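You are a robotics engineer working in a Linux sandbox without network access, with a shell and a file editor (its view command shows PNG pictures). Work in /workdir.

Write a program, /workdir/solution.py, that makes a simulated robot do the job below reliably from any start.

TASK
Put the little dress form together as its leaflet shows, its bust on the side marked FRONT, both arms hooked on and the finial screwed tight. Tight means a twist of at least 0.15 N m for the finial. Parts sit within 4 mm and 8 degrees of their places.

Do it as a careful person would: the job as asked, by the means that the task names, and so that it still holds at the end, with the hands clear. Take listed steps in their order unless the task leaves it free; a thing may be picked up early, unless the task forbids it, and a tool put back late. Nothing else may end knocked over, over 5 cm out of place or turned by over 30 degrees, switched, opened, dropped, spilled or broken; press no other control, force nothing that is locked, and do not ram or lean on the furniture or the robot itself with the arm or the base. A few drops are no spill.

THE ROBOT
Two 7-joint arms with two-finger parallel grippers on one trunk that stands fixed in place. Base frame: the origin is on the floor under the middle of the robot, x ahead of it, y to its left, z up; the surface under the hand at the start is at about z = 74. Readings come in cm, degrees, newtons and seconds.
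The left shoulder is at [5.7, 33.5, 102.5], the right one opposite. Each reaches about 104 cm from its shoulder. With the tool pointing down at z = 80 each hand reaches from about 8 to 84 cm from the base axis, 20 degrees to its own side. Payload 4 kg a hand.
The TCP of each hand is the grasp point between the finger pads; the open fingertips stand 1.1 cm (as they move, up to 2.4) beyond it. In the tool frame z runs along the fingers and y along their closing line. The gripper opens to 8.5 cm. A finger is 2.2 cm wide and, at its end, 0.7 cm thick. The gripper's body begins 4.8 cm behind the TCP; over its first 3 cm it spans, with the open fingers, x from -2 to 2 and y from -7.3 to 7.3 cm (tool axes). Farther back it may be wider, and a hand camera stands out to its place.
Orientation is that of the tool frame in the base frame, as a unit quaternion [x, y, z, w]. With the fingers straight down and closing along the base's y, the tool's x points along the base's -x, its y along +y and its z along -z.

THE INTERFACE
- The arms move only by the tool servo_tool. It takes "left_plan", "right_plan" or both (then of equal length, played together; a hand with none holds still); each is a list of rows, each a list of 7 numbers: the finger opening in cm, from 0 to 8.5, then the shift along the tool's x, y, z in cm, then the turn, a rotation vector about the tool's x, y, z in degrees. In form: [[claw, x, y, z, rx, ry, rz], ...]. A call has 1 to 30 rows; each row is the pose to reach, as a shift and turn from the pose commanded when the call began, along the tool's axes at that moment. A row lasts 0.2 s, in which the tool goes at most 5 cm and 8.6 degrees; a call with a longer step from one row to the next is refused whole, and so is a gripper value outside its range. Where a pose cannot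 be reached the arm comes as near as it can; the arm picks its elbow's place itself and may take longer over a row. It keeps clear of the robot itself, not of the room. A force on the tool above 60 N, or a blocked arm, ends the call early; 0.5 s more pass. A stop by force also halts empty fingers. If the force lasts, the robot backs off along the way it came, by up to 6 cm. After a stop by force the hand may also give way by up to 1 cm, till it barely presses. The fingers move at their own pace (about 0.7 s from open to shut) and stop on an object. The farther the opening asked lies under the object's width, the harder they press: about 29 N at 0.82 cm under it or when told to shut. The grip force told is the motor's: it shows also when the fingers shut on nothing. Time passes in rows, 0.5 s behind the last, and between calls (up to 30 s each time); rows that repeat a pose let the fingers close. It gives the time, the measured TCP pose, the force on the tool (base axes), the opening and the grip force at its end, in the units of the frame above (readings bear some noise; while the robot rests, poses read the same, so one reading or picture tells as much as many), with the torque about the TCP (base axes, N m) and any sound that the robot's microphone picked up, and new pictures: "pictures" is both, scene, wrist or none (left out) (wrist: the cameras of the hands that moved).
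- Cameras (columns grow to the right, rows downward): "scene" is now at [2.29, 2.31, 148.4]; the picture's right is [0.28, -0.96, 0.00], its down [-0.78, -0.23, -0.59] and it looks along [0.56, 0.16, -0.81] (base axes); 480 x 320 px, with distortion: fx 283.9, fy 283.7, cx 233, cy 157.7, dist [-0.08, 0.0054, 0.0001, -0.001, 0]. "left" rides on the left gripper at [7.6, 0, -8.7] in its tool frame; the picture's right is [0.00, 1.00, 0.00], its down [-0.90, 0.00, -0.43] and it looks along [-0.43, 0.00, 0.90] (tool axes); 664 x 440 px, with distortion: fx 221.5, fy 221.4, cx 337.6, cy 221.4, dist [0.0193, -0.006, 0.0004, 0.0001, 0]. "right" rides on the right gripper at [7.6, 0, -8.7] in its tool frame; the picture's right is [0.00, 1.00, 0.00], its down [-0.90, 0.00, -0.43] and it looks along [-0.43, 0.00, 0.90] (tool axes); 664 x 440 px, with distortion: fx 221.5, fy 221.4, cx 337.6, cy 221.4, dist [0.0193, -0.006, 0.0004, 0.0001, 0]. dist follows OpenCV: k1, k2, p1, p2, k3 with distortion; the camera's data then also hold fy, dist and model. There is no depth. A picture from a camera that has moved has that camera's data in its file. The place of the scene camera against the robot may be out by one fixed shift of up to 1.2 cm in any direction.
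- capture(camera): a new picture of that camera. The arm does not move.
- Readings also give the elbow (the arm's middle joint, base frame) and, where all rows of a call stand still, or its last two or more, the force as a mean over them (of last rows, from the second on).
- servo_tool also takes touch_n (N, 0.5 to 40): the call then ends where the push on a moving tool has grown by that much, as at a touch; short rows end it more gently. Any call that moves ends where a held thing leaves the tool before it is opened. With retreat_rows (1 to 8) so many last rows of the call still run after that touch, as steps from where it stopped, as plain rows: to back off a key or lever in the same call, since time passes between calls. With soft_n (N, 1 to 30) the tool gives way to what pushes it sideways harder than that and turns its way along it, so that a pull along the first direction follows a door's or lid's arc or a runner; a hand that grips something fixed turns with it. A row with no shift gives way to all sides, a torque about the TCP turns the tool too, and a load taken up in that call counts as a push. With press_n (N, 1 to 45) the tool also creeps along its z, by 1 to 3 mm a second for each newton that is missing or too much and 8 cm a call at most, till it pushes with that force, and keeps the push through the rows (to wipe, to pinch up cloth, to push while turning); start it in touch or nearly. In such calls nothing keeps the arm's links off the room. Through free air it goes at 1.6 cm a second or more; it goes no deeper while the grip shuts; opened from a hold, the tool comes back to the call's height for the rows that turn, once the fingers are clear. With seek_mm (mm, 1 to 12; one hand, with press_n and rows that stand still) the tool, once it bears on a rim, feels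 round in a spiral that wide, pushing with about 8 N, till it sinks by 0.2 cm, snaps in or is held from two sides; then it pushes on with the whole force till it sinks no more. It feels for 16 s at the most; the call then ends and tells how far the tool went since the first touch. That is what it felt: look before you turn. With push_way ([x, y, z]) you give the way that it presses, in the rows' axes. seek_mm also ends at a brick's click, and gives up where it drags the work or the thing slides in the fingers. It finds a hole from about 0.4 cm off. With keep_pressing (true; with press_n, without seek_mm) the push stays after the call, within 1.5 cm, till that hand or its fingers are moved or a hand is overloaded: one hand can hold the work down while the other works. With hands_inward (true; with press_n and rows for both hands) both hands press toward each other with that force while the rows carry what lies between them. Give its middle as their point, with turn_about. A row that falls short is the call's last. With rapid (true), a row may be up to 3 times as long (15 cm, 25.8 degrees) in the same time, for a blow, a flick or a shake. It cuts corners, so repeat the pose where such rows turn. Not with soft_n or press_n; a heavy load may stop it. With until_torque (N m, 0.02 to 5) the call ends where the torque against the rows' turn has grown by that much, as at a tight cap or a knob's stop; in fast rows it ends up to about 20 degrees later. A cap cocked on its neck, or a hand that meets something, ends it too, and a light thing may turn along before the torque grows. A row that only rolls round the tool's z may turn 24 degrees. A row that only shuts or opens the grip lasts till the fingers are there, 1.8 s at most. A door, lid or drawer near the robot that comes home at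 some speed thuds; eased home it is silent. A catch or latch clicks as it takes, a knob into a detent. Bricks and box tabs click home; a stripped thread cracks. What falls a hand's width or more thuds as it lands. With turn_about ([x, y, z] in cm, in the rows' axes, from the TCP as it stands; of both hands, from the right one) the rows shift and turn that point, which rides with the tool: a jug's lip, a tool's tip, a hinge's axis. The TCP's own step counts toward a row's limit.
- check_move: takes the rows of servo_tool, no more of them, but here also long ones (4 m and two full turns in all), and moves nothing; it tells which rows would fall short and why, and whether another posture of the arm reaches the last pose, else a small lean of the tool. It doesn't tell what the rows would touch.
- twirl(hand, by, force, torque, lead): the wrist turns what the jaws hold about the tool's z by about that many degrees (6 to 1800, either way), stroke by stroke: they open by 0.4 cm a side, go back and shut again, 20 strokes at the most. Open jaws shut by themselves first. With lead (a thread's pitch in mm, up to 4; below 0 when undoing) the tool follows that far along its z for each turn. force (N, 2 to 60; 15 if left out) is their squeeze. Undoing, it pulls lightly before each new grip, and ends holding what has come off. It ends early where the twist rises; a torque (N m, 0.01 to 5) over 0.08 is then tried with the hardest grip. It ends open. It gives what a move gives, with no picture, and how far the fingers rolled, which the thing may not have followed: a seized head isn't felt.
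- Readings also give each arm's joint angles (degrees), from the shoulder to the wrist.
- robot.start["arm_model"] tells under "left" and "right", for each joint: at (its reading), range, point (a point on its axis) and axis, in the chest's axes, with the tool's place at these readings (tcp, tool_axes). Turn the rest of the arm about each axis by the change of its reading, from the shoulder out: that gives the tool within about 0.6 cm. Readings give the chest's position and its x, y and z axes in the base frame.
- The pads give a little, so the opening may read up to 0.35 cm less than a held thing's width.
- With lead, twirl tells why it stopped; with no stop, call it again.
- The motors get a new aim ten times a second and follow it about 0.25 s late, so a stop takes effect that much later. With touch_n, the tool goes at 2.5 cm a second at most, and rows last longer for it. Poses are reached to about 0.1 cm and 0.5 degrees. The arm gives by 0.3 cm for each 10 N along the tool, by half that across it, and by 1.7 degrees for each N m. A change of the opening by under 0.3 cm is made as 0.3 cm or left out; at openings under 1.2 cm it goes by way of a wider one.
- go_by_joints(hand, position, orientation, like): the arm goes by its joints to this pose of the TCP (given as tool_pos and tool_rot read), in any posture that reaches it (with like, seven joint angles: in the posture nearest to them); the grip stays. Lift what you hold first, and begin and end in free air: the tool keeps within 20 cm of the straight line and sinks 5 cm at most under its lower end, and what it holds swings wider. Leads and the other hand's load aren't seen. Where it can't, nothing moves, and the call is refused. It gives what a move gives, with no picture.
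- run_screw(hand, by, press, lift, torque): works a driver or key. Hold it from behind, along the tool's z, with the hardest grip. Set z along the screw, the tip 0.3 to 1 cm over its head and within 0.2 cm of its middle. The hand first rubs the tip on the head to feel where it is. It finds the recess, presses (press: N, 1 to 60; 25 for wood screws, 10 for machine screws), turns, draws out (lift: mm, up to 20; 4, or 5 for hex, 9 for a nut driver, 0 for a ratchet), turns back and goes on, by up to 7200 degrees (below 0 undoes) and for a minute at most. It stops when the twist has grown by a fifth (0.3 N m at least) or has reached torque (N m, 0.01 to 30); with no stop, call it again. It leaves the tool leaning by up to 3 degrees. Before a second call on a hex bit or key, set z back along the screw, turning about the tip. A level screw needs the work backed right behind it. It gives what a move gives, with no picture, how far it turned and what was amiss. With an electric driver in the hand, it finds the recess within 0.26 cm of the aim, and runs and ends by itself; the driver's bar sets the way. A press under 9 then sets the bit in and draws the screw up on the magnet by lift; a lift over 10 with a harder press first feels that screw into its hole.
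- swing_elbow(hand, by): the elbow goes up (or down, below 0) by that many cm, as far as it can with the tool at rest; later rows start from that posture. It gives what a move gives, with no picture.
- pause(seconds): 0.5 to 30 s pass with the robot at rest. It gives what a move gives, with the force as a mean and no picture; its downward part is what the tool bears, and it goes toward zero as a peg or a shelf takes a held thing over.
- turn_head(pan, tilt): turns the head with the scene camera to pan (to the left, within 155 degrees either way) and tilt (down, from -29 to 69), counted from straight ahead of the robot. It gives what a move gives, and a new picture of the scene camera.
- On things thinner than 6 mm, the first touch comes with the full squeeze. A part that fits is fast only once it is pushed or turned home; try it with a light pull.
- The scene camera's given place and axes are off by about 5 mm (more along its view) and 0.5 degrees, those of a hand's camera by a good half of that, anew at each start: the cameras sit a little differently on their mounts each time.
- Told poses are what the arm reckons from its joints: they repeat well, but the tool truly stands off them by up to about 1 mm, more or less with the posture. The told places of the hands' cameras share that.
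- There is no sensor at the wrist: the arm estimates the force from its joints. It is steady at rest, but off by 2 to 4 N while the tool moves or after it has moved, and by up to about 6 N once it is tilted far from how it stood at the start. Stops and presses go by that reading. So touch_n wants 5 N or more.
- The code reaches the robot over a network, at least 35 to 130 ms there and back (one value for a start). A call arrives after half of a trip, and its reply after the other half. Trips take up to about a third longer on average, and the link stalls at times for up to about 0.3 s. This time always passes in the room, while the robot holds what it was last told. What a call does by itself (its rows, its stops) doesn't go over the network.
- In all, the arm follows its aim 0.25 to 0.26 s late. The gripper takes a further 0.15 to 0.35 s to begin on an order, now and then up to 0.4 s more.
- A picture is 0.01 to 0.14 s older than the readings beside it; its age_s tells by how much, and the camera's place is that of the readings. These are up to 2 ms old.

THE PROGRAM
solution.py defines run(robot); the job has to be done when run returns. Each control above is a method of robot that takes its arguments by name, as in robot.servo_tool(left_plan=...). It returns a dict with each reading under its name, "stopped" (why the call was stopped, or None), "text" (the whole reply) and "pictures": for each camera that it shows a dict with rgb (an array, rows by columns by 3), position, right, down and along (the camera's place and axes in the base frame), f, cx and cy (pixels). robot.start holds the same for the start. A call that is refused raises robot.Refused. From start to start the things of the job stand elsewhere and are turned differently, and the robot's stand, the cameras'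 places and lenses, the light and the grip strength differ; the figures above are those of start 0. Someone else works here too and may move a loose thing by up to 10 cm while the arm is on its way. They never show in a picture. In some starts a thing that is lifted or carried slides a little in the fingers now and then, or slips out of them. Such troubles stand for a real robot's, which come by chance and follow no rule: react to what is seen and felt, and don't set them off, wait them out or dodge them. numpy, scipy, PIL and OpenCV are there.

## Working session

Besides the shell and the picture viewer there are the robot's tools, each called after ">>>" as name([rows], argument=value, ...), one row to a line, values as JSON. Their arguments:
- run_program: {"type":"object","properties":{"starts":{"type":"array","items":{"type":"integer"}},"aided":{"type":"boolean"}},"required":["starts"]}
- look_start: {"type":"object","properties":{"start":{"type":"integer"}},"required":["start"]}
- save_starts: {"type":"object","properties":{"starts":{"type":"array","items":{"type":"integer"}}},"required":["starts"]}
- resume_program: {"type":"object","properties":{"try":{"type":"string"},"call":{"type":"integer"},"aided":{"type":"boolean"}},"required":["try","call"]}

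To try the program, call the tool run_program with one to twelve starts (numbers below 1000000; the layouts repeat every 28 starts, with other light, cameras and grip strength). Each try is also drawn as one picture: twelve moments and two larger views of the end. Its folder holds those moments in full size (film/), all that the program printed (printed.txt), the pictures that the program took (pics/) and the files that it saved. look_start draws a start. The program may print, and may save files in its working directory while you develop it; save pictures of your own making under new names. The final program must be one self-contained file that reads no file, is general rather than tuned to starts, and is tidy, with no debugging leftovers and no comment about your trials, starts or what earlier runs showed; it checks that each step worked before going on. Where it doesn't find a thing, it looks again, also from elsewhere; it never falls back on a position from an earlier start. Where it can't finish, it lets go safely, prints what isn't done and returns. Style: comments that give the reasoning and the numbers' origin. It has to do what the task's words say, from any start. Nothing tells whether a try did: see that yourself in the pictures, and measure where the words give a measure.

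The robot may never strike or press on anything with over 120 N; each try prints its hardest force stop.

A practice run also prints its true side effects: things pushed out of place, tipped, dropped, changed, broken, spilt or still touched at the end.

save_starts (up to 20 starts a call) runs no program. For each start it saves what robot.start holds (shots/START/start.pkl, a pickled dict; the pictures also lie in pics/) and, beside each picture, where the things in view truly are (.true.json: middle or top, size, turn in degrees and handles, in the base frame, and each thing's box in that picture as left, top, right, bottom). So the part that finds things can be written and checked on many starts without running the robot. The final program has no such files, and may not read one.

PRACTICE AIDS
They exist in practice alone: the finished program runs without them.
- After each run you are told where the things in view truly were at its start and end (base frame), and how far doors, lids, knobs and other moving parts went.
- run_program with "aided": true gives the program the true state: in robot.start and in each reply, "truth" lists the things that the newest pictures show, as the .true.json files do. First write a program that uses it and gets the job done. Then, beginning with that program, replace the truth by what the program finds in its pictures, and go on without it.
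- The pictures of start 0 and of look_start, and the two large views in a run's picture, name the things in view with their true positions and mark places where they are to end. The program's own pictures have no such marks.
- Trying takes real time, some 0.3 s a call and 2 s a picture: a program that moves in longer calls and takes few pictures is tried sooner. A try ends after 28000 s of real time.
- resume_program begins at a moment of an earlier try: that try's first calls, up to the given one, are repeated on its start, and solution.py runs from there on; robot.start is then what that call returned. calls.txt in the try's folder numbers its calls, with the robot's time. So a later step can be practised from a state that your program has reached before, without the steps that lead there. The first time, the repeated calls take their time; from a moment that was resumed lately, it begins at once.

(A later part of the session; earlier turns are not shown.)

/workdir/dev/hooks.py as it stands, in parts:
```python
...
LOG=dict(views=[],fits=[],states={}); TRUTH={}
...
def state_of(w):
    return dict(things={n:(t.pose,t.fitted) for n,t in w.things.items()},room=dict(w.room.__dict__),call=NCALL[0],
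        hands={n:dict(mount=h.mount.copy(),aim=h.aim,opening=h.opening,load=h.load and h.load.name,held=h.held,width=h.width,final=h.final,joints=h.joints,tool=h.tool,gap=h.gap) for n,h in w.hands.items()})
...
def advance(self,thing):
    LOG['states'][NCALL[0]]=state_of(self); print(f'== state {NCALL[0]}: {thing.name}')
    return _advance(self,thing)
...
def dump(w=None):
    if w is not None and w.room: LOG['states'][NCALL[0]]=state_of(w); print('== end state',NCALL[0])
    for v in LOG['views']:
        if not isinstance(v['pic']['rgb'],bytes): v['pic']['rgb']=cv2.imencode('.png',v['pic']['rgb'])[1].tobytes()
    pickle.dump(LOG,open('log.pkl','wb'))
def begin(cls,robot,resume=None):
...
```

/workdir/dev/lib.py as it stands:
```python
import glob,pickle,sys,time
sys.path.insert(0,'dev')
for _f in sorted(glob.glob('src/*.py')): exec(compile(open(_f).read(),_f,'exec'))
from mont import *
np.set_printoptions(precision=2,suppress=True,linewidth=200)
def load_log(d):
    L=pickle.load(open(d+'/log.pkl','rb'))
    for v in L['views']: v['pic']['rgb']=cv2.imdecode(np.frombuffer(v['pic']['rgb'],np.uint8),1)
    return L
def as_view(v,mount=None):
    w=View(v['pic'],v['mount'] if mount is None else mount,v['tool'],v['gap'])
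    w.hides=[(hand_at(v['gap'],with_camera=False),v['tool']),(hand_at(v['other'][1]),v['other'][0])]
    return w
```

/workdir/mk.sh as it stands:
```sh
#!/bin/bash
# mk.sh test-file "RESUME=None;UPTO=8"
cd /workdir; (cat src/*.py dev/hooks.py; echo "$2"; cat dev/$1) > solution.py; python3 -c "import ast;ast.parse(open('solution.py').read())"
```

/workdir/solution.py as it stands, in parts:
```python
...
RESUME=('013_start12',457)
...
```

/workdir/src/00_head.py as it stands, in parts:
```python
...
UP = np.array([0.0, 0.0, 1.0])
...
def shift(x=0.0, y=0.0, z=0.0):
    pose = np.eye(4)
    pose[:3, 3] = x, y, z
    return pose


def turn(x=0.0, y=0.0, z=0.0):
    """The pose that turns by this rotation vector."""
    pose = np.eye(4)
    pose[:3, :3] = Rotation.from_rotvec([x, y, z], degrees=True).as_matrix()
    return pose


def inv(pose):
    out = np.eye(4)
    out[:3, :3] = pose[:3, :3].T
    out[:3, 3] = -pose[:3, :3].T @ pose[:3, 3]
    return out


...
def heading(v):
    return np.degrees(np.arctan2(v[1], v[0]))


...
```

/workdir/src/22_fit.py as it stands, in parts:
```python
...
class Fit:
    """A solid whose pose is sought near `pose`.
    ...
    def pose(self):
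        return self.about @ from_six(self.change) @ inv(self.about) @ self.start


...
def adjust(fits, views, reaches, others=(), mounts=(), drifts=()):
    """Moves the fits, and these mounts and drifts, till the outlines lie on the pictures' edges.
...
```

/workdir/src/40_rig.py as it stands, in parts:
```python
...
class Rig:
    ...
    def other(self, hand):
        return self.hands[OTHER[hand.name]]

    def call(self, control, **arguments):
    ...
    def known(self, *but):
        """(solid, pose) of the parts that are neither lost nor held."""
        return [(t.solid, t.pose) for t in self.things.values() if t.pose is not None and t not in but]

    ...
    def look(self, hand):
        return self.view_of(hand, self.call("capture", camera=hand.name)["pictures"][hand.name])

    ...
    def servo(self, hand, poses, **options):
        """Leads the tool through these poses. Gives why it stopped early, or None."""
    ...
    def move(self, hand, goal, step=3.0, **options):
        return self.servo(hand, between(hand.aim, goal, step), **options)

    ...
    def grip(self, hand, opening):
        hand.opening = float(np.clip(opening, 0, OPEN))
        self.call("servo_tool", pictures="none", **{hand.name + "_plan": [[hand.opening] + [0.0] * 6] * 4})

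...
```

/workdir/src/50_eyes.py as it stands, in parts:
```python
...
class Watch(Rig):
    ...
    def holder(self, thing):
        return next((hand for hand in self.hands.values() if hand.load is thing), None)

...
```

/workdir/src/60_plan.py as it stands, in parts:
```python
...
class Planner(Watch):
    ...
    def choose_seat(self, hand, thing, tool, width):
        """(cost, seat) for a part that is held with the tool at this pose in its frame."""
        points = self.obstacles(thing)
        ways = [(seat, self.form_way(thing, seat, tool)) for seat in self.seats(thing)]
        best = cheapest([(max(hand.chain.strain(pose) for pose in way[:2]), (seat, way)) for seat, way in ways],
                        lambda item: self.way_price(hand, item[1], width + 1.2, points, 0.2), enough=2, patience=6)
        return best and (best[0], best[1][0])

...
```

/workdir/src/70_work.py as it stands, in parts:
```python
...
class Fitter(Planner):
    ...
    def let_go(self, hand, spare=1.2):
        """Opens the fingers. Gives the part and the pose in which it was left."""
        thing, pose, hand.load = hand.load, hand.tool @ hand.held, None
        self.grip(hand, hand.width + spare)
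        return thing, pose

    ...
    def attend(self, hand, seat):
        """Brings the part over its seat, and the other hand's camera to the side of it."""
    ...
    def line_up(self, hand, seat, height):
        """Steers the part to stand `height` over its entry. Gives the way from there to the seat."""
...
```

>>> resume_program(try="013_start12", call=457, aided=true)

```text
start 12: the program ran to its end; ended at 1222 s after 79 calls; force stops 0; side effects: df finial is still touched; picture: runs/014_start12/film.png
truly, at the start (base frame, cm): square pole middle [43.4, 15.4, 75.3], turned -52.0 degrees; hip section middle [76.0, 12.6, 76.3], turned -81.0 degrees; waist section middle [74.6, -0.9, 75.3], turned -77.0 degrees; bust section middle [47.8, -1.1, 78.0], turned 110.0 degrees; padded arm middle [51.0, -12.4, 74.7], turned -66.0 degrees; padded arm middle [66.1, -15.6, 74.7], turned -84.0 degrees; neck cap middle [60.9, 13.8, 74.5], turned -131.0 degrees; finial middle [65.0, -28.1, 75.4], turned 154.0 degrees; dress form foot middle [63.5, 0.0, 75.3], turned -90.0 degrees; pole holder middle [69.5, 25.0, 75.1], turned -90.0 degrees; broken gear middle [59.5, -40.5, 74.6], turned -90.0 degrees; crank middle [66.5, -54.2, 81.7], turned -90.0 degrees
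truly, at the end (base frame, cm): square pole middle [63.6, 0.0, 86.4], turned 90.0 degrees; hip section middle [63.6, 0.0, 83.3], turned 89.0 degrees; waist section middle [63.6, 0.0, 86.9], turned 90.0 degrees; bust section middle [63.3, 0.0, 92.2], turned -91.0 degrees; padded arm middle [63.5, -4.6, 89.5], turned -91.0 degrees; padded arm middle [63.7, 4.7, 89.5], turned 87.0 degrees; neck cap middle [63.6, 0.1, 96.7], turned -103.0 degrees; finial middle [63.6, 0.0, 99.2], turned -123.0 degrees; dress form foot middle [63.5, 0.0, 75.3], turned -90.0 degrees; pole holder middle [69.5, 25.0, 75.1], turned -90.0 degrees; dress form leaflet middle [92.4, 0.0, 87.3], turned -90.0 degrees
46 163.32   3.11]
[510 t=1170 cpu=11] go_to right <[ 63.4  -0.1 103.6] head 29 tilt 15 cam down>
[515 t=1195 cpu=16] go_to left <[59.3  7.4 99.2] head -60 tilt 50 cam down>
  [520|v12] form foot: sup 0.83/728 ch [-0.02 -0.01  0.02  0.01 -0.02 -0.41] [63.59 -0.02 75.35] tilt 0.1 yaw 178.0 | err [ 0.09 -0.02  0.05] true yaw -90.0 tilt 0
  [520|v12] in hand finial: sup 0.81/72 ch [ 0.02 -0.   -0.02  0.14 -0.01 -0.03] [ 63.57  -0.06 101.97] tilt 0.2 yaw 13.9 | err [0.07 0.04 0.07] true yaw -123.0 tilt 1
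  [520|v12] host pole: sup 0.47/16 ch [-0.    0.    0.   -0.01 -0.    0.  ] [63.64 -0.03 86.41] tilt 0.1 yaw 178.6 | err [ 0.14 -0.03  0.01] true yaw 89.0 tilt 0
  [520|v12] load finial: sup 0.83/72 ch [ 0.06 -0.   -0.08  0.17 -0.15 -0.04] [ 63.52  -0.09 102.01] tilt 0.3 yaw 13.9 | err [0.02 0.01 0.11] true yaw -123.0 tilt 1
  [520] miss finial: [ 0.09  0.07 -2.05] [2.06 0.37]
  [523|v14] form foot: sup 0.84/746 ch [ 0.02  0.02  0.    0.01 -0.01 -0.1 ] [63.57 -0.04 75.35] tilt 0.1 yaw 177.9 | err [ 0.07 -0.04  0.05] true yaw -90.0 tilt 0
  [523|v14] in hand finial: sup 0.85/69 ch [-0.01  0.    0.01 -0.05  0.06  0.04] [63.6  -0.03 99.9 ] tilt 0.2 yaw 13.8 | err [ 0.1  -0.03  0.  ] true yaw -123.0 tilt 1
  [523|v14] host pole: sup 0.64/11 ch [ 0.02  0.    0.   -0.01  0.07 -0.  ] [63.6  -0.05 86.41] tilt 0.2 yaw 178.5 | err [ 0.1  -0.05  0.01] true yaw 89.0 tilt 0
  [523|v14] load finial: sup 0.84/70 ch [ 0.02  0.01 -0.02  0.02  0.29  0.01] [63.56 -0.05 99.92] tilt 0.3 yaw 13.8 | err [ 0.06 -0.05  0.02] true yaw -123.0 tilt 1
  [523] miss finial: [-0.    0.01  0.04] [0.04 0.48]
== state 523 [ 0.    0.01 -1.23] [   0.      0.     22.43   -0.     -0.   -165.  ]
0 -0.1 -0.07 [-0.6  0.7  1. ] [-0.13 -0.05  0.05] None
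1 -0.21 -0.17 [-0.6  1.3  1.3] [-0.21 -0.07  0.04] None
2 -0.32 -0.27 [-0.8  1.9  1.8] [-0.3  -0.08  0.03] None
3 -0.44 -0.37 [-1.   1.6  1.1] [-0.24 -0.13  0.05] None
4 -0.43 -0.47 [-1.1  1.7  1.1] [-0.24 -0.15  0.04] None
5 -0.61 -0.57 [-1.7  2.3  1. ] [-0.39 -0.16 -0.06] None
6 -0.61 -0.67 [-1.7  2.3  3.4] [-0.4  -0.18 -0.07] None
7 -0.6 -0.77 [-2.2  2.3  4.6] [-0.36 -0.2  -0.07] None
8 -0.6 -0.87 [-2.2  2.2  5.7] [-0.39 -0.22 -0.07] None
9 -0.6 -0.97 [-2.1  2.2  7.1] [-0.4  -0.21 -0.07] None
10 -0.6 -1.07 [-2.1  1.9  8.8] [-0.39 -0.18 -0.07] None
[{'name': 'finial', 'centre': [63.6, 0.0, 99.2], 'size': [2.5, 2.5, 2.9], 'yaw': -123.0, 'tilt': 0, 'foot_top_z': [97.8, 100.7]}] dict_keys(['stopped', 'text', 'taken', 'truth', 'pictures'])
== end state 536
```

```bash
cd /workdir; head -40 runs/014_start12/printed.txt | cut -c1-220; python3 dev/see.py 014 15 16 raw z180,100,480,340
```

```text
== state 457: finial
[457 t=0 cpu=1] pick finial right G(w2.45 c0.3 True)
[458 t=1066 cpu=1] go_to right <[ 64.8 -28.1  82.1] head -0 tilt 15 cam down>
  [462|v0] recheck finial: sup 0.90/46 ch [ 0.07  0.   -0.    0.   -0.    0.  ] [ 65.16 -28.12  75.39] tilt 0.0 yaw 0.0 | err [ 0.16 -0.02 -0.01] true yaw 154.0 tilt 0
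  [467] servo_tool stopped: stopped in row 8 (right hand): the held thing left the tool; the commanded pose is now the measured one {'left': array([ 0.1, -2.4,  4.2]), 'right': array([-1.1,  1.3, -0.3])}
TROUBLE the finial has slipped out of the right hand
== state 467: finial
[467 t=1084 cpu=2] find_lost
[468 t=1085 cpu=2] go_to left <[ 50.  20. 102.] head 90 tilt 0 cam down>
[472 t=1095 cpu=2] go_to left <[ 67.  27. 100.] head 0 tilt 25 cam up>
[475 t=1102 cpu=3] go_to left <[ 66.   6. 104.] head 0 tilt 30 cam up>
[478 t=1106 cpu=3] go_to left <[52.  8. 96.] head 180 tilt 0 cam down>
[482 t=1111 cpu=3] park left
[485 t=1117 cpu=4] go_to right <[ 50. -20. 102.] head -90 tilt 0 cam down>
[488 t=1123 cpu=4] go_to right <[ 67. -27. 100.] head 0 tilt 25 cam up>
[491 t=1130 cpu=4] go_to right <[ 66.  -6. 104.] head 0 tilt 30 cam up>
[494 t=1134 cpu=4] go_to right <[52. -8. 96.] head -180 tilt 0 cam down>
[497 t=1137 cpu=5] park right
[499 t=1141 cpu=11] pick finial right G(w2.45 c0.3 True)
[500 t=1148 cpu=11] go_to right <[ 65.8 -35.8  82.2] head 15 tilt 15 cam down>
  [504|v9] recheck finial: sup 0.88/48 ch [ 0.01 -0.03 -0.   -0.   -0.    0.  ] [ 66.01 -35.76  75.44] tilt 0.0 yaw 0.0 | err [ 0.11 -0.06  0.04] true yaw -137.0 tilt 0
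  [510|v10] in hand finial: sup 0.81/49 ch [-0.01 -0.02 -0.05  0.14  0.39 -0.04] [ 65.93 -35.77  80.47] tilt 0.4 yaw 0.1 | err [ 0.13 -0.07  0.07] true yaw -137.0 tilt 0
gap 2.45 held [ -0.26  -0.05   3.12 -21.46 163.32   3.11]
[510 t=1170 cpu=11] go_to right <[ 63.4  -0.1 103.6] head 29 tilt 15 cam down>
[515 t=1195 cpu=16] go_to left <[59.3  7.4 99.2] head -60 tilt 50 cam down>
  [520|v12] form foot: sup 0.83/728 ch [-0.02 -0.01  0.02  0.01 -0.02 -0.41] [63.59 -0.02 75.35] tilt 0.1 yaw 178.0 | err [ 0.09 -0.02  0.05] true yaw -90.0 tilt 0
  [520|v12] in hand finial: sup 0.81/72 ch [ 0.02 -0.   -0.02  0.14 -0.01 -0.03] [ 63.57  -0.06 101.97] tilt 0.2 yaw 13.9 | err [0.07 0.04 0.07] true yaw -123.0 tilt 1
  [520|v12] host pole: sup 0.47/16 ch [-0.    0.    0.   -0.01 -0.    0.  ] [63.64 -0.03 86.41] tilt 0.1 yaw 178.6 | err [ 0.14 -0.03  0.01] true yaw 89.0 tilt 0
  [520|v12] load finial: sup 0.83/72 ch [ 0.06 -0.   -0.08  0.17 -0.15 -0.04] [ 63.52  -0.09 102.01] tilt 0.3 yaw 13.9 | err [0.02 0.01 0.11] true yaw -123.0 tilt 1
  [520] miss finial: [ 0.09  0.07 -2.05] [2.06 0.37]
  [523|v14] form foot: sup 0.84/746 ch [ 0.02  0.02  0.    0.01 -0.01 -0.1 ] [63.57 -0.04 75.35] tilt 0.1 yaw 177.9 | err [ 0.07 -0.04  0.05] true yaw -90.0 tilt 0
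  [523|v14] in hand finial: sup 0.85/69 ch [-0.01  0.    0.01 -0.05  0.06  0.04] [63.6  -0.03 99.9 ] tilt 0.2 yaw 13.8 | err [ 0.1  -0.03  0.  ] true yaw -123.0 tilt 1
  [523|v14] host pole: sup 0.64/11 ch [ 0.02  0.    0.   -0.01  0.07 -0.  ] [63.6  -0.05 86.41] tilt 0.2 yaw 178.5 | err [ 0.1  -0.05  0.01] true yaw 89.0 tilt 0
  [523|v14] load finial: sup 0.84/70 ch [ 0.02  0.01 -0.02  0.02  0.29  0.01] [63.56 -0.05 99.92] tilt 0.3 yaw 13.8 | err [ 0.06 -0.05  0.02] true yaw -123.0 tilt 1
  [523] miss finial: [-0.    0.01  0.04] [0.04 0.48]
== state 523 [ 0.    0.01 -1.23] [   0.      0.     22.43   -0.     -0.   -165.  ]
0 -0.1 -0.07 [-0.6  0.7  1. ] [-0.13 -0.05  0.05] None
1 -0.21 -0.17 [-0.6  1.3  1.3] [-0.21 -0.07  0.04] None
2 -0.32 -0.27 [-0.8  1.9  1.8] [-0.3  -0.08  0.03] None
3 -0.44 -0.37 [-1.   1.6  1.1] [-0.24 -0.13  0.05] None
```

View /workdir/pics/see.png

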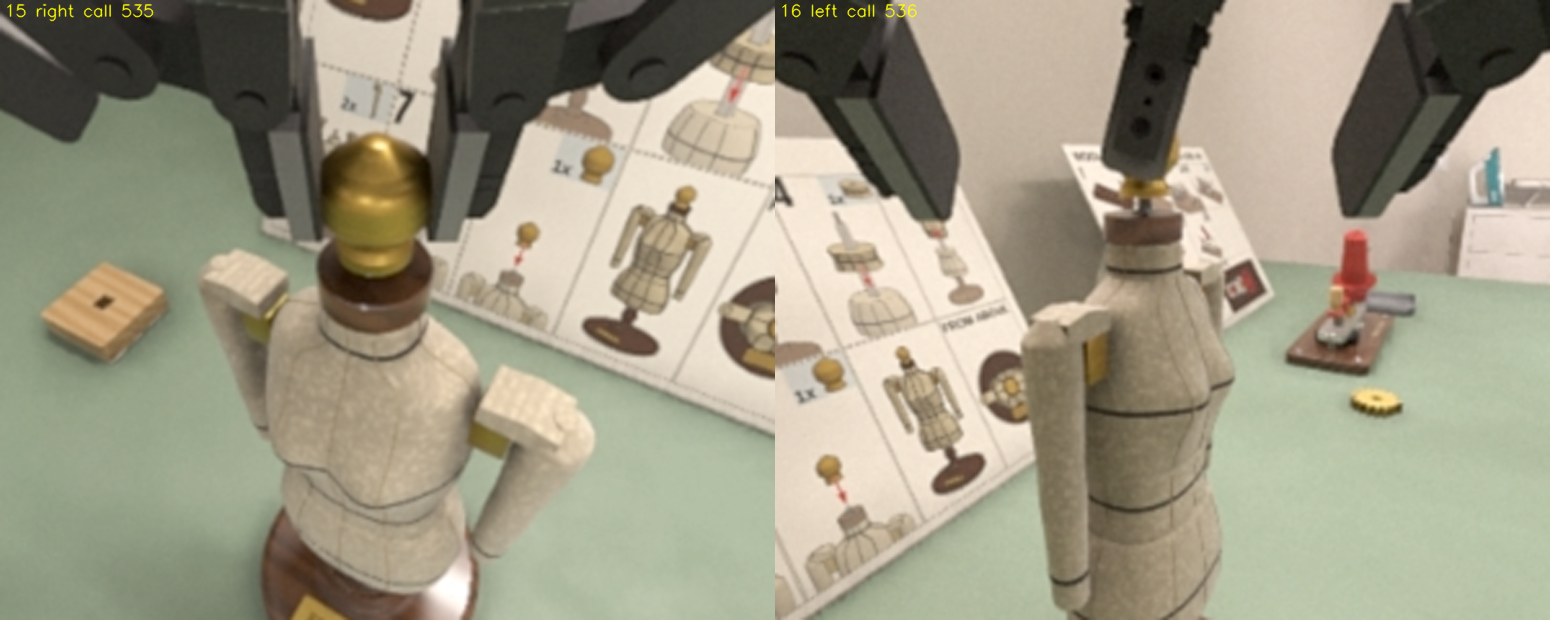

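```bash
cd /workdir; cat > dev/t_fin.py <<'EOF'
def about(axis,deg): return shift(*axis)@turn(z=deg)@shift(*-axis)
def run(robot):
    w=None
    try:
        w=begin(Fitter,robot,RESUME)
        f=w.things['finial']; hand=w.holder(f); oth=w.other(hand)
        w.call('pause',seconds=0.5)
        axis=(hand.tool@hand.held)[:3,3]*(1,1,0); z0=hand.tool[2,3]
        def rep(t):
            r=w.call('capture',camera=oth.name)
            print(t,'dz %.2f aim %.2f head %.0f'%(hand.tool[2,3]-z0,hand.aim[2,3]-z0,heading(hand.tool[:3,2])),hand.force,hand.torque,'gap',hand.gap,TRUTH['finial'][0]['foot_top_z'],TRUTH['finial'][0]['yaw'],'foot',TRUTH['foot'][0]['yaw'],TRUTH['foot'][0]['centre'],'bust',TRUTH['bust'][0]['yaw'])
        def stroke(deg,**o):
            n=int(abs(deg)/6)+1
            return w.servo(hand,[about(axis,deg*k/n)@hand.aim for k in range(1,n+1)],**o)
        rep('start')
        total=0
        for k in range(12):
            d=-45 if k==0 else -90
            down=(hand.aim[:3,:3].T@-UP).tolist()
            s=stroke(d,press_n=7,push_way=down,until_torque=0.2)
            print(w.last['text'][:400] if k<2 or s else '')
            hand.aim=hand.tool
            rep(f'stroke {k} {s}')
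            if s: break
            w.move(hand,shift(z=0.15)@hand.aim,0.1)
            w.let_go(hand,1.0); 
            stroke(90)
            w.move(hand,shift(z=-0.15)@hand.aim,0.1)
            w.grip(hand,0); hand.load=f
            rep('regrip')
            LOG['states'][NCALL[0]]=state_of(w); print('== state',NCALL[0])
    except Exception: traceback.print_exc(file=__import__('sys').stdout)
    finally: dump(w)
EOF
./mk.sh t_fin.py "RESUME=('014_start12',536)"
```

```text
(no output)
```

>>> resume_program(try="014_start12", call=536, aided=true)

```text
start 12: the program ran to its end; ended at 1226 s after 3 calls; force stops 0; side effects: df pole is still touched; picture: runs/015_start12/film.png
truly, at the start (base frame, cm): square pole middle [43.4, 15.4, 75.3], turned -52.0 degrees; hip section middle [76.0, 12.6, 76.3], turned -81.0 degrees; waist section middle [74.6, -0.9, 75.3], turned -77.0 degrees; bust section middle [47.8, -1.1, 78.0], turned 110.0 degrees; padded arm middle [51.0, -12.4, 74.7], turned -66.0 degrees; padded arm middle [66.1, -15.6, 74.7], turned -84.0 degrees; neck cap middle [60.9, 13.8, 74.5], turned -131.0 degrees; finial middle [65.0, -28.1, 75.4], turned 154.0 degrees; dress form foot middle [63.5, 0.0, 75.3], turned -90.0 degrees; pole holder middle [69.5, 25.0, 75.1], turned -90.0 degrees; broken gear middle [59.5, -40.5, 74.6], turned -90.0 degrees; crank middle [66.5, -54.2, 81.7], turned -90.0 degrees
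truly, at the end (base frame, cm): square pole middle [63.6, 0.0, 86.4], turned 90.0 degrees; hip section middle [63.6, 0.0, 83.3], turned 89.0 degrees; waist section middle [63.7, 0.1, 86.9], turned 90.0 degrees; bust section middle [63.5, 0.1, 92.2], turned -91.0 degrees; padded arm middle [63.6, -4.6, 89.5], turned -91.0 degrees; padded arm middle [63.8, 4.8, 89.5], turned 86.0 degrees; neck cap middle [63.8, 0.1, 96.7], turned -103.0 degrees; finial middle [65.0, -28.1, 75.4], turned 146.0 degrees; dress form foot middle [63.5, 0.0, 75.3], turned -90.0 degrees; pole holder middle [69.5, 25.0, 75.1], turned -90.0 degrees; dress form leaflet middle [92.4, 0.0, 87.3], turned -90.0 degrees
start dz 0.00 aim -0.04 head 29 [-0.9  0.5  5.5] [-0.14  0.02  0.13] gap 0.0 [74.0, 76.9] 146.0 foot -90.0 [63.5, 0.0, 75.3] bust -91.0
Traceback (most recent call last):
  File "solution.py", line 1852, in run
    s=stroke(d,press_n=7,push_way=down,until_torque=0.2)
  File "solution.py", line 1846, in stroke
    return w.servo(hand,[about(axis,deg*k/n)@hand.aim for k in range(1,n+1)],**o)
           ~~~~~~~^^^^^^^^^^^^^^^^^^^^^^^^^^^^^^^^^^^^^^^^^^^^^^^^^^^^^^^^^^^^^^^
  File "solution.py", line 1061, in servo
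    self.check_load(hand)
    ~~~~~~~~~~~~~~~^^^^^^
  File "solution.py", line 1089, in check_load
    raise Slipped(f"the {lost.name} has slipped out of the {hand.name} hand")
<run_path>.Slipped: the finial has slipped out of the right hand
== end state 539
```

```bash
cd /workdir; cut -c1-420 runs/015_start12/printed.txt
```

```text
start dz 0.00 aim -0.04 head 29 [-0.9  0.5  5.5] [-0.14  0.02  0.13] gap 0.0 [74.0, 76.9] 146.0 foot -90.0 [63.5, 0.0, 75.3] bust -91.0
Traceback (most recent call last):
  File "solution.py", line 1852, in run
    s=stroke(d,press_n=7,push_way=down,until_torque=0.2)
  File "solution.py", line 1846, in stroke
    return w.servo(hand,[about(axis,deg*k/n)@hand.aim for k in range(1,n+1)],**o)
           ~~~~~~~^^^^^^^^^^^^^^^^^^^^^^^^^^^^^^^^^^^^^^^^^^^^^^^^^^^^^^^^^^^^^^^
  File "solution.py", line 1061, in servo
    self.check_load(hand)
    ~~~~~~~~~~~~~~~^^^^^^
  File "solution.py", line 1089, in check_load
    raise Slipped(f"the {lost.name} has slipped out of the {hand.name} hand")
<run_path>.Slipped: the finial has slipped out of the right hand
== end state 539
```

```bash
cd /workdir; python3 - <<'EOF'
s=open('dev/t_fin.py').read()
s=s.replace("""        f=w.things['finial']; hand=w.holder(f); oth=w.other(hand)
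        w.call('pause',seconds=0.5)
""","""        f=w.things['finial']
        for k in range(4):
            if w.holder(f): break
            try: w.advance(f)
            except (Slipped,Moved) as e: print('TROUBLE',e)
        hand=w.holder(f); oth=w.other(hand)
        cost,seat=w.choose_seat(hand,f,inv(hand.held),hand.width)
        w.attend(hand,seat)
        way=w.line_up(hand,seat,0.5)
        w.move(hand,shift(z=-1.2)@hand.aim,0.05,touch_n=6)
""")
open('dev/t_fin.py','w').write(s)
EOF
./mk.sh t_fin.py "RESUME=('013_start12',457)"
```

```text
(no output)
```

>>> resume_program(try="013_start12", call=457, aided=true)

```text
start 12: the program ran to its end; ended at 1217 s after 79 calls; force stops 0; side effects: df bust is still touched; df cap is still touched; picture: runs/016_start12/film.png
truly, at the start (base frame, cm): square pole middle [43.4, 15.4, 75.3], turned -52.0 degrees; hip section middle [76.0, 12.6, 76.3], turned -81.0 degrees; waist section middle [74.6, -0.9, 75.3], turned -77.0 degrees; bust section middle [47.8, -1.1, 78.0], turned 110.0 degrees; padded arm middle [51.0, -12.4, 74.7], turned -66.0 degrees; padded arm middle [66.1, -15.6, 74.7], turned -84.0 degrees; neck cap middle [60.9, 13.8, 74.5], turned -131.0 degrees; finial middle [65.0, -28.1, 75.4], turned 154.0 degrees; dress form foot middle [63.5, 0.0, 75.3], turned -90.0 degrees; pole holder middle [69.5, 25.0, 75.1], turned -90.0 degrees; broken gear middle [59.5, -40.5, 74.6], turned -90.0 degrees; crank middle [66.5, -54.2, 81.7], turned -90.0 degrees
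truly, at the end (base frame, cm): square pole middle [63.5, -0.1, 86.4], turned 88.0 degrees; hip section middle [63.5, 0.0, 83.3], turned 87.0 degrees; waist section middle [63.5, -0.1, 86.9], turned 87.0 degrees; bust section middle [63.3, -0.1, 92.2], turned -94.0 degrees; padded arm middle [63.2, -4.7, 89.5], turned -94.0 degrees; padded arm middle [63.9, 4.5, 89.5], turned 86.0 degrees; neck cap middle [63.6, 0.0, 96.7], turned -22.0 degrees; finial middle [63.5, -0.1, 99.2], turned -42.0 degrees; dress form foot middle [63.5, 0.0, 75.3], turned -90.0 degrees; pole holder middle [69.5, 25.0, 75.1], turned -90.0 degrees; dress form leaflet middle [92.4, 0.0, 87.3], turned -90.0 degrees
1, -14.2, 105.8, -69.3, 33.5, -71.9]
left_elbow: [25.01, 34.7, 140.01]
right_tool_pos: [63.51, 0.08, 100.29]
right_tool
stroke 1 None dz -0.57 aim -0.57 head -32 [-1.4  1.7  7.3] [-0.22 -0.06 -0.12] gap 2.41 [97.7, 100.6] 47.0 foot -90.0 [63.5, 0.0, 75.3] bust -93.0
regrip dz -0.89 aim -0.57 head 58 [-0.6  2.7  1.9] [-0.67  0.03 -0.13] gap 2.41 [97.7, 100.7] 47.0 foot -90.0 [63.5, 0.0, 75.3] bust -92.0
== state 502

stroke 2 None dz -0.93 aim -0.93 head -33 [-0.5  0.7  3.7] [-0.19 -0.22 -0.12] gap 2.41 [97.7, 100.6] -43.0 foot -90.0 [63.5, 0.0, 75.3] bust -93.0
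regrip dz -1.42 aim -0.93 head 56 [-1.3  1.2  2.6] [-0.35 -0.12  0.1 ] gap 2.84 [97.7, 100.6] -42.0 foot -90.0 [63.5, 0.0, 75.3] bust -93.0
== state 510

stroke 3 None dz -1.43 aim -1.43 head -33 [-1.9  1.4  7.6] [-0.23 -0.12 -0.04] gap 2.81 [97.7, 100.6] -43.0 foot -90.0 [63.5, 0.0, 75.3] bust -95.0
regrip dz -1.86 aim -1.43 head 57 [-0.7  1.7  0.8] [-0.3  -0.12 -0.03] gap 2.81 [97.7, 100.6] -42.0 foot -90.0 [63.5, 0.0, 75.3] bust -94.0
== state 518

stroke 4 None dz -1.87 aim -1.87 head -33 [-2.2  1.6  7.8] [-0.26 -0.21  0.11] gap 2.81 [97.7, 100.6] -43.0 foot -90.0 [63.5, 0.0, 75.3] bust -96.0
regrip dz -2.31 aim -1.87 head 59 [-1.4  2.2  1.7] [-0.49 -0.14  0.12] gap 2.81 [97.7, 100.6] -42.0 foot -90.0 [63.5, 0.0, 75.3] bust -95.0
== state 526

stroke 5 None dz -2.43 aim -2.43 head -33 [-1.  -0.1  6.8] [-0.14 -0.33 -0.05] gap 2.81 [97.7, 100.6] -43.0 foot -90.0 [63.5, 0.0, 75.3] bust -96.0
regrip dz -2.95 aim -2.43 head 57 [0.1 1.1 1. ] [-0.24  0.06  0.06] gap 2.81 [97.7, 100.6] -42.0 foot -90.0 [63.5, 0.0, 75.3] bust -95.0
== state 534
  [535] servo_tool stopped: stopped in row 3 (right hand): the torque grew by the amount asked; the commanded pose is now the measured one {'left': array([-1.5, -1.3,  5.5]), 'right': array([0. , 2.1, 1.5])}
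time_s: 1216.5
left_tool_pos: [59.34, 7.36, 99.18]
left_tool_rot: [0.453, 0.785, -0.211, 0.366]
left_wrist_force: [-1.5, -1.3, 5.5]
left_wrist_torque: [0.44, 0.35, 0.21]
left_grip_width: 8.53
left_grasp_force: 0.0
left_joint angles: [-3.3, 27.1, -14.2, 105.8, -69.3, 33.5, -71.9]
left_elbow: [25.01, 34.6, 140.01]
right_tool_pos: [63.65, -0.0, 97.9]
right_tool_rot: [-0.437, 0.888, 0.063, 0.125]
righ
stroke 6 stopped in row 3 (right hand): the torque grew by the amount asked; the commanded pose is now the measured one dz -2.96 aim -2.96 head 53 [0.  2.1 1.5] [-0.44 -0.01 -0.06] gap 2.81 [97.7, 100.6] -42.0 foot -90.0 [63.5, 0.0, 75.3] bust -94.0
== end state 536
```

```bash
cd /workdir; grep -v "in hand\|form foot\|go_to" runs/016_start12/printed.txt | cut -c1-420
```

```text
== state 457: finial
[457 t=0 cpu=2] pick finial right G(w2.45 c0.3 True)
  [462|v0] recheck finial: sup 0.90/46 ch [ 0.06  0.02 -0.    0.   -0.   -0.  ] [ 65.14 -28.1   75.39] tilt 0.0 yaw 0.0 | err [ 0.14 -0.   -0.01] true yaw 154.0 tilt 0
[468 t=1084 cpu=3] park left
  [478|v3] host pole: sup 0.79/16 ch [-0.03 -0.02  0.    0.06 -0.1   0.  ] [63.71  0.01 86.41] tilt 0.1 yaw 178.6 | err [0.21 0.01 0.01] true yaw 89.0 tilt 0
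  [478|v3] load finial: sup 0.86/74 ch [ 0.1  -0.01 -0.13  0.06 -0.41 -0.02] [ 63.51  -0.07 102.08] tilt 0.6 yaw 28.8 | err [0.01 0.03 0.08] true yaw -178.0 tilt 1
  [478] miss finial: [ 0.18  0.09 -2.12] [2.13 0.65]
  [481|v5] host pole: sup 0.36/11 ch [-0.   -0.01  0.    0.03 -0.    0.  ] [63.68  0.01 86.42] tilt 0.2 yaw 178.5 | err [0.18 0.01 0.02] true yaw 89.0 tilt 0
  [481|v5] load finial: sup 0.81/72 ch [ 0.    0.    0.01  0.03  0.44 -0.  ] [63.67 -0.04 99.89] tilt 0.7 yaw 28.7 | err [-0.03 -0.04  0.09] true yaw -178.0 tilt 0
  [481] miss finial: [0.03 0.09 0.07] [0.12 0.58]
  [484|v7] host pole: sup 0.47/12 ch [-0.   -0.01 -0.    0.02 -0.    0.  ] [63.69  0.01 86.41] tilt 0.2 yaw 178.5 | err [0.19 0.01 0.01] true yaw 89.0 tilt 0
  [484|v7] load finial: sup 0.78/76 ch [ 0.    0.01 -0.01 -0.01  0.07  0.02] [63.67  0.07 99.98] tilt 0.3 yaw 28.7 | err [-0.03 -0.03  0.08] true yaw -178.0 tilt 1
  [484] miss finial: [ 0.03 -0.02 -0.02] [0.04 0.34]
  [485] servo_tool stopped: stopped in row 21 (right hand): the force on the tool changed by as much as was asked; the commanded pose now lies on the row's line, as far along as the tool got {'left': array([-2.1, -0.5,  4.7]), 'right': array([0.6, 2.3, 2.4])}
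start dz 0.00 aim 0.00 head 29 [0.6 2.3 2.4] [-0.65 -0.05  0.07] gap 2.45 [97.8, 100.7] -178.0 foot -90.0 [63.5, 0.0, 75.3] bust -91.0
time_s: 1119.7
left_tool_pos: [59.33, 7.36, 99.19]
left_tool_rot: [0.453, 0.785, -0.211, 0.366]
left_wrist_force: [-2.1, -0.5, 4.7]
left_mean force: [-2.06, -0.54, 4.69]
left_wrist_torque: [0.45, 0.01, 0.23]
left_grip_width: 8.53
left_grasp_force: 0.0
left_joint angles: [-3.3, 27.1, -14.2, 105.8, -69.3, 33.5, -71.9]
left_elbow: [24.99, 34.71, 140.01]
right_tool_pos: [63.59, 0.14, 100.84]
right_too
stroke 0 None dz -0.02 aim -0.02 head -16 [-0.7  2.3  6.6] [-0.62 -0.15 -0.06] gap 2.45 [97.8, 100.7] 137.0 foot -90.0 [63.5, 0.0, 75.3] bust -93.0
regrip dz -0.52 aim -0.02 head 57 [-1.4  2.8  0. ] [-0.41  0.01 -0.01] gap 2.41 [97.8, 100.7] 137.0 foot -90.0 [63.5, 0.0, 75.3] bust -92.0
== state 494
time_s: 1136.0
left_tool_pos: [59.33, 7.36, 99.19]
left_tool_rot: [0.453, 0.785, -0.211, 0.366]
left_wrist_force: [-2.0, -0.5, 4.8]
left_mean force: [-2.08, -0.55, 4.73]
left_wrist_torque: [0.45, 0.08, 0.26]
left_grip_width: 8.53
left_grasp_force: 0.1
left_joint angles: [-3.3, 27.1, -14.2, 105.8, -69.3, 33.5, -71.9]
left_elbow: [25.01, 34.7, 140.01]
right_tool_pos: [63.51, 0.08, 100.29]
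right_tool
stroke 1 None dz -0.57 aim -0.57 head -32 [-1.4  1.7  7.3] [-0.22 -0.06 -0.12] gap 2.41 [97.7, 100.6] 47.0 foot -90.0 [63.5, 0.0, 75.3] bust -93.0
regrip dz -0.89 aim -0.57 head 58 [-0.6  2.7  1.9] [-0.67  0.03 -0.13] gap 2.41 [97.7, 100.7] 47.0 foot -90.0 [63.5, 0.0, 75.3] bust -92.0
== state 502

stroke 2 None dz -0.93 aim -0.93 head -33 [-0.5  0.7  3.7] [-0.19 -0.22 -0.12] gap 2.41 [97.7, 100.6] -43.0 foot -90.0 [63.5, 0.0, 75.3] bust -93.0
regrip dz -1.42 aim -0.93 head 56 [-1.3  1.2  2.6] [-0.35 -0.12  0.1 ] gap 2.84 [97.7, 100.6] -42.0 foot -90.0 [63.5, 0.0, 75.3] bust -93.0
== state 510

stroke 3 None dz -1.43 aim -1.43 head -33 [-1.9  1.4  7.6] [-0.23 -0.12 -0.04] gap 2.81 [97.7, 100.6] -43.0 foot -90.0 [63.5, 0.0, 75.3] bust -95.0
regrip dz -1.86 aim -1.43 head 57 [-0.7  1.7  0.8] [-0.3  -0.12 -0.03] gap 2.81 [97.7, 100.6] -42.0 foot -90.0 [63.5, 0.0, 75.3] bust -94.0
== state 518

stroke 4 None dz -1.87 aim -1.87 head -33 [-2.2  1.6  7.8] [-0.26 -0.21  0.11] gap 2.81 [97.7, 100.6] -43.0 foot -90.0 [63.5, 0.0, 75.3] bust -96.0
regrip dz -2.31 aim -1.87 head 59 [-1.4  2.2  1.7] [-0.49 -0.14  0.12] gap 2.81 [97.7, 100.6] -42.0 foot -90.0 [63.5, 0.0, 75.3] bust -95.0
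== state 526

stroke 5 None dz -2.43 aim -2.43 head -33 [-1.  -0.1  6.8] [-0.14 -0.33 -0.05] gap 2.81 [97.7, 100.6] -43.0 foot -90.0 [63.5, 0.0, 75.3] bust -96.0
regrip dz -2.95 aim -2.43 head 57 [0.1 1.1 1. ] [-0.24  0.06  0.06] gap 2.81 [97.7, 100.6] -42.0 foot -90.0 [63.5, 0.0, 75.3] bust -95.0
== state 534
  [535] servo_tool stopped: stopped in row 3 (right hand): the torque grew by the amount asked; the commanded pose is now the measured one {'left': array([-1.5, -1.3,  5.5]), 'right': array([0. , 2.1, 1.5])}
time_s: 1216.5
left_tool_pos: [59.34, 7.36, 99.18]
left_tool_rot: [0.453, 0.785, -0.211, 0.366]
left_wrist_force: [-1.5, -1.3, 5.5]
left_wrist_torque: [0.44, 0.35, 0.21]
left_grip_width: 8.53
left_grasp_force: 0.0
left_joint angles: [-3.3, 27.1, -14.2, 105.8, -69.3, 33.5, -71.9]
left_elbow: [25.01, 34.6, 140.01]
right_tool_pos: [63.65, -0.0, 97.9]
right_tool_rot: [-0.437, 0.888, 0.063, 0.125]
righ
stroke 6 stopped in row 3 (right hand): the torque grew by the amount asked; the commanded pose is now the measured one dz -2.96 aim -2.96 head 53 [0.  2.1 1.5] [-0.44 -0.01 -0.06] gap 2.81 [97.7, 100.6] -42.0 foot -90.0 [63.5, 0.0, 75.3] bust -94.0
== end state 536
```

```bash
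cd /workdir; cat > dev/t_fin.py <<'EOF'
def about(axis,deg): return shift(*axis)@turn(z=deg)@shift(*-axis)
def run(robot):
    w=None
    try:
        w=begin(Fitter,robot,RESUME)
        f=w.things['finial']
        for k in range(4):
            if w.holder(f): break
            try: w.advance(f)
            except (Slipped,Moved) as e: print('TROUBLE',e)
        hand=w.holder(f); oth=w.other(hand)
        cost,seat=w.choose_seat(hand,f,inv(hand.held),hand.width)
        w.attend(hand,seat)
        way=w.line_up(hand,seat,0.5)
        axis=(hand.tool@hand.held)[:3,3]*(1,1,0)
        w.move(hand,shift(z=-0.85)@hand.aim,0.05)
        z0=hand.tool[2,3]; base=hand.aim
        def rep(t,look=True):
            s=''
            if look:
                v=w.look(oth); fit=Fit(f.solid,shift(*axis)@shift(z=TRUTH['finial'][0]['foot_top_z'][0]),shift(*axis)@shift(z=98),(0.01,0.01,0.2,0.1,0.1,0.01))
                adjust([fit],[v],(4,2,2),w.known())
                s=(round(fit.pose[2,3],3),TRUTH['finial'][0]['foot_top_z'],TRUTH['finial'][0]['yaw'],'foot',TRUTH['foot'][0]['yaw'],TRUTH['foot'][0]['centre'],'bust',TRUTH['bust'][0]['yaw'])
            print(f'[{NCALL[0]} t={w.time:.0f}]',t,'dz %.2f aim %.2f head %.1f/%.1f'%(hand.tool[2,3]-z0,hand.aim[2,3]-z0,heading(hand.tool[:3,1]),heading(hand.aim[:3,1])),hand.force,hand.torque,'gap',hand.gap,s)
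        def stroke(a,b,dz,step=8,**o):
            n=int(abs(a-b)/step)+1
            return w.servo(hand,[shift(z=dz)@about(axis,x)@base for x in np.linspace(a,b,n+1)[1:]],**o)
        rep('start')
        a=0; dz=0
        for k in range(22):
            s=stroke(a,-60,dz,until_torque=0.25)
            rep(f'stroke {k} {s}')
            if s or TRUTH['finial'][0]['foot_top_z'][0]<97.25: break
            dz=hand.tool[2,3]-z0
            w.let_go(hand,0.8); rep('open',False)
            dz=TRUTH['finial'][0]['foot_top_z'][0]-97.8
            stroke(-60,60,dz-base[2,3]+z0); a=60
            w.grip(hand,0); hand.load=f
            rep('regrip',False)
            dz=dz-base[2,3]+z0-0.15
        LOG['states'][NCALL[0]]=state_of(w); print('== state',NCALL[0])
    except Exception: traceback.print_exc(file=__import__('sys').stdout)
    finally: dump(w)
EOF
./mk.sh t_fin.py "RESUME=('013_start12',457)"
```

```text
(no output)
```

>>> resume_program(try="013_start12", call=457, aided=true)

```text
start 12: the program ran to its end; ended at 1131 s after 36 calls; force stops 0; side effects: df finial is still touched; picture: runs/017_start12/film.png
truly, at the start (base frame, cm): square pole middle [43.4, 15.4, 75.3], turned -52.0 degrees; hip section middle [76.0, 12.6, 76.3], turned -81.0 degrees; waist section middle [74.6, -0.9, 75.3], turned -77.0 degrees; bust section middle [47.8, -1.1, 78.0], turned 110.0 degrees; padded arm middle [51.0, -12.4, 74.7], turned -66.0 degrees; padded arm middle [66.1, -15.6, 74.7], turned -84.0 degrees; neck cap middle [60.9, 13.8, 74.5], turned -131.0 degrees; finial middle [65.0, -28.1, 75.4], turned 154.0 degrees; dress form foot middle [63.5, 0.0, 75.3], turned -90.0 degrees; pole holder middle [69.5, 25.0, 75.1], turned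 -90.0 degrees; broken gear middle [59.5, -40.5, 74.6], turned -90.0 degrees; crank middle [66.5, -54.2, 81.7], turned -90.0 degrees
truly, at the end (base frame, cm): square pole middle [63.5, 0.0, 86.4], turned 92.0 degrees; hip section middle [63.5, 0.0, 83.3], turned 92.0 degrees; waist section middle [63.5, 0.0, 86.9], turned 93.0 degrees; bust section middle [63.2, 0.0, 92.2], turned -89.0 degrees; padded arm middle [63.6, -4.6, 89.5], turned -89.0 degrees; padded arm middle [63.4, 4.7, 89.5], turned 89.0 degrees; neck cap middle [63.5, 0.0, 96.7], turned -100.0 degrees; finial middle [63.4, 0.0, 99.2], turned 14.0 degrees; dress form foot middle [63.5, 0.0, 75.3], turned -90.0 degrees; pole holder middle [69.5, 25.0, 75.1], turned -90.0 degrees; dress form leaflet middle [92.4, 0.0, 87.3], turned -90.0 degrees
0.   -0.02  0.01  0.01 -0.01 -0.1 ] [63.58 -0.02 75.35] tilt 0.1 yaw 177.9 | err [ 0.08 -0.02  0.05] true yaw -90.0 tilt 0
  [481|v5] in hand finial: sup 0.82/71 ch [-0.02  0.    0.02 -0.19  0.14  0.06] [63.68 -0.06 99.94] tilt 0.2 yaw 28.6 | err [0.08 0.04 0.04] true yaw -178.0 tilt 1
  [481|v5] host pole: sup 0.57/11 ch [ 0.01  0.    0.   -0.01  0.05  0.  ] [63.62 -0.03 86.41] tilt 0.1 yaw 178.4 | err [ 0.12 -0.03  0.01] true yaw 89.0 tilt 0
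  [481|v5] load finial: sup 0.81/74 ch [ 0.02  0.01 -0.02 -0.07  0.29  0.03] [63.63 -0.08 99.97] tilt 0.2 yaw 28.6 | err [0.03 0.02 0.07] true yaw -178.0 tilt 1
  [481] miss finial: [-0.04  0.07 -0.01] [0.08 0.36]
  [484|v7] form foot: sup 0.83/746 ch [ 0.    0.01  0.    0.01 -0.01  0.04] [63.57 -0.03 75.35] tilt 0.1 yaw 178.0 | err [ 0.07 -0.03  0.05] true yaw -90.0 tilt 0
  [484|v7] in hand finial: sup 0.83/73 ch [-0.05  0.    0.05 -0.17  0.07  0.05] [63.57  0.04 99.96] tilt 0.4 yaw 28.6 | err [0.07 0.04 0.06] true yaw -178.0 tilt 1
  [484|v7] host pole: sup 0.64/11 ch [ 0.01  0.01  0.   -0.04  0.05  0.  ] [63.59 -0.05 86.41] tilt 0.2 yaw 178.5 | err [ 0.09 -0.05  0.01] true yaw 89.0 tilt 0
  [484|v7] load finial: sup 0.83/75 ch [-0.01  0.    0.01 -0.04  0.27  0.02] [63.53  0.01 99.98] tilt 0.4 yaw 28.6 | err [0.03 0.01 0.08] true yaw -178.0 tilt 1
  [484] miss finial: [ 0.04 -0.06 -0.02] [0.07 0.62]
[486 t=1115] start dz 0.00 aim -0.22 head 118.7/118.4 [0.7 2.3 4.5] [-0.7   0.01  0.1 ] gap 2.45 (np.float64(97.817), [97.8, 100.7], -179.0, 'foot', -90.0, [63.5, 0.0, 75.3], 'bust', -91.0)
[488 t=1118] stroke 0 None dz -0.02 aim -0.22 head 58.4/58.4 [-2.  -0.3  3.3] [ 0.07 -0.14  0.  ] gap 2.45 (np.float64(97.799), [97.8, 100.7], 121.0, 'foot', -90.0, [63.5, 0.0, 75.3], 'bust', -93.0)
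[489 t=1120] open dz -0.22 aim -0.22 head 58.4/58.4 [-1.2  1.9 -0.3] [-0.29 -0.14 -0.04] gap 3.28 
[491 t=1126] regrip dz 0.00 aim 0.00 head 146.6/178.4 [-0.4  2.1  2.6] [-0.42  0.12 -0.07] gap 2.45 
  [492] servo_tool stopped: stopped in row 16 (right hand): the torque grew by the amount asked; the commanded pose is now the measured one {'left': array([ 0.7, -1.1,  3.5]), 'right': array([-1. ,  1.3,  0.5])}
[493 t=1131] stroke 1 stopped in row 16 (right hand): the torque grew by the amount asked; the commanded pose is now the measured one dz -0.07 aim -0.07 head 39.8/39.8 [-1.   1.3  0.5] [-0.12 -0.41 -0.06] gap 2.45 (np.float64(97.771), [97.7, 100.6], 14.0, 'foot', -90.0, [63.5, 0.0, 75.3], 'bust', -89.0)
== state 493
== end state 493
```

```bash
cd /workdir; grep -v "in hand\|form foot\|go_to" runs/017_start12/printed.txt | cut -c1-220
```

```text
== state 457: finial
[457 t=0 cpu=1] pick finial right G(w2.45 c0.3 True)
  [462|v0] recheck finial: sup 0.90/46 ch [ 0.07  0.01 -0.    0.   -0.   -0.  ] [ 65.15 -28.1   75.39] tilt 0.0 yaw 0.0 | err [ 0.15 -0.   -0.01] true yaw 154.0 tilt 0
[468 t=1083 cpu=2] park left
  [478|v3] host pole: sup 0.53/16 ch [-0.01 -0.    0.    0.01 -0.03  0.  ] [63.64 -0.04 86.4 ] tilt 0.1 yaw 178.5 | err [ 0.14 -0.04  0.  ] true yaw 89.0 tilt 0
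  [478|v3] load finial: sup 0.86/75 ch [ 0.08 -0.   -0.1   0.1  -0.21 -0.03] [ 63.49  -0.07 102.03] tilt 0.6 yaw 28.9 | err [-0.01  0.03  0.03] true yaw -178.0 tilt 1
  [478] miss finial: [ 0.12  0.05 -2.07] [2.08 0.63]
  [481|v5] host pole: sup 0.57/11 ch [ 0.01  0.    0.   -0.01  0.05  0.  ] [63.62 -0.03 86.41] tilt 0.1 yaw 178.4 | err [ 0.12 -0.03  0.01] true yaw 89.0 tilt 0
  [481|v5] load finial: sup 0.81/74 ch [ 0.02  0.01 -0.02 -0.07  0.29  0.03] [63.63 -0.08 99.97] tilt 0.2 yaw 28.6 | err [0.03 0.02 0.07] true yaw -178.0 tilt 1
  [481] miss finial: [-0.04  0.07 -0.01] [0.08 0.36]
  [484|v7] host pole: sup 0.64/11 ch [ 0.01  0.01  0.   -0.04  0.05  0.  ] [63.59 -0.05 86.41] tilt 0.2 yaw 178.5 | err [ 0.09 -0.05  0.01] true yaw 89.0 tilt 0
  [484|v7] load finial: sup 0.83/75 ch [-0.01  0.    0.01 -0.04  0.27  0.02] [63.53  0.01 99.98] tilt 0.4 yaw 28.6 | err [0.03 0.01 0.08] true yaw -178.0 tilt 1
  [484] miss finial: [ 0.04 -0.06 -0.02] [0.07 0.62]
[486 t=1115] start dz 0.00 aim -0.22 head 118.7/118.4 [0.7 2.3 4.5] [-0.7   0.01  0.1 ] gap 2.45 (np.float64(97.817), [97.8, 100.7], -179.0, 'foot', -90.0, [63.5, 0.0, 75.3], 'bust', -91.0)
[488 t=1118] stroke 0 None dz -0.02 aim -0.22 head 58.4/58.4 [-2.  -0.3  3.3] [ 0.07 -0.14  0.  ] gap 2.45 (np.float64(97.799), [97.8, 100.7], 121.0, 'foot', -90.0, [63.5, 0.0, 75.3], 'bust', -93.0)
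[489 t=1120] open dz -0.22 aim -0.22 head 58.4/58.4 [-1.2  1.9 -0.3] [-0.29 -0.14 -0.04] gap 3.28 
[491 t=1126] regrip dz 0.00 aim 0.00 head 146.6/178.4 [-0.4  2.1  2.6] [-0.42  0.12 -0.07] gap 2.45 
  [492] servo_tool stopped: stopped in row 16 (right hand): the torque grew by the amount asked; the commanded pose is now the measured one {'left': array([ 0.7, -1.1,  3.5]), 'right': array([-1. ,  1.3,  0.5])}
[493 t=1131] stroke 1 stopped in row 16 (right hand): the torque grew by the amount asked; the commanded pose is now the measured one dz -0.07 aim -0.07 head 39.8/39.8 [-1.   1.3  0.5] [-0.12 -0.41 -0.06] gap 2.45 (np.fl
== state 493
== end state 493
```

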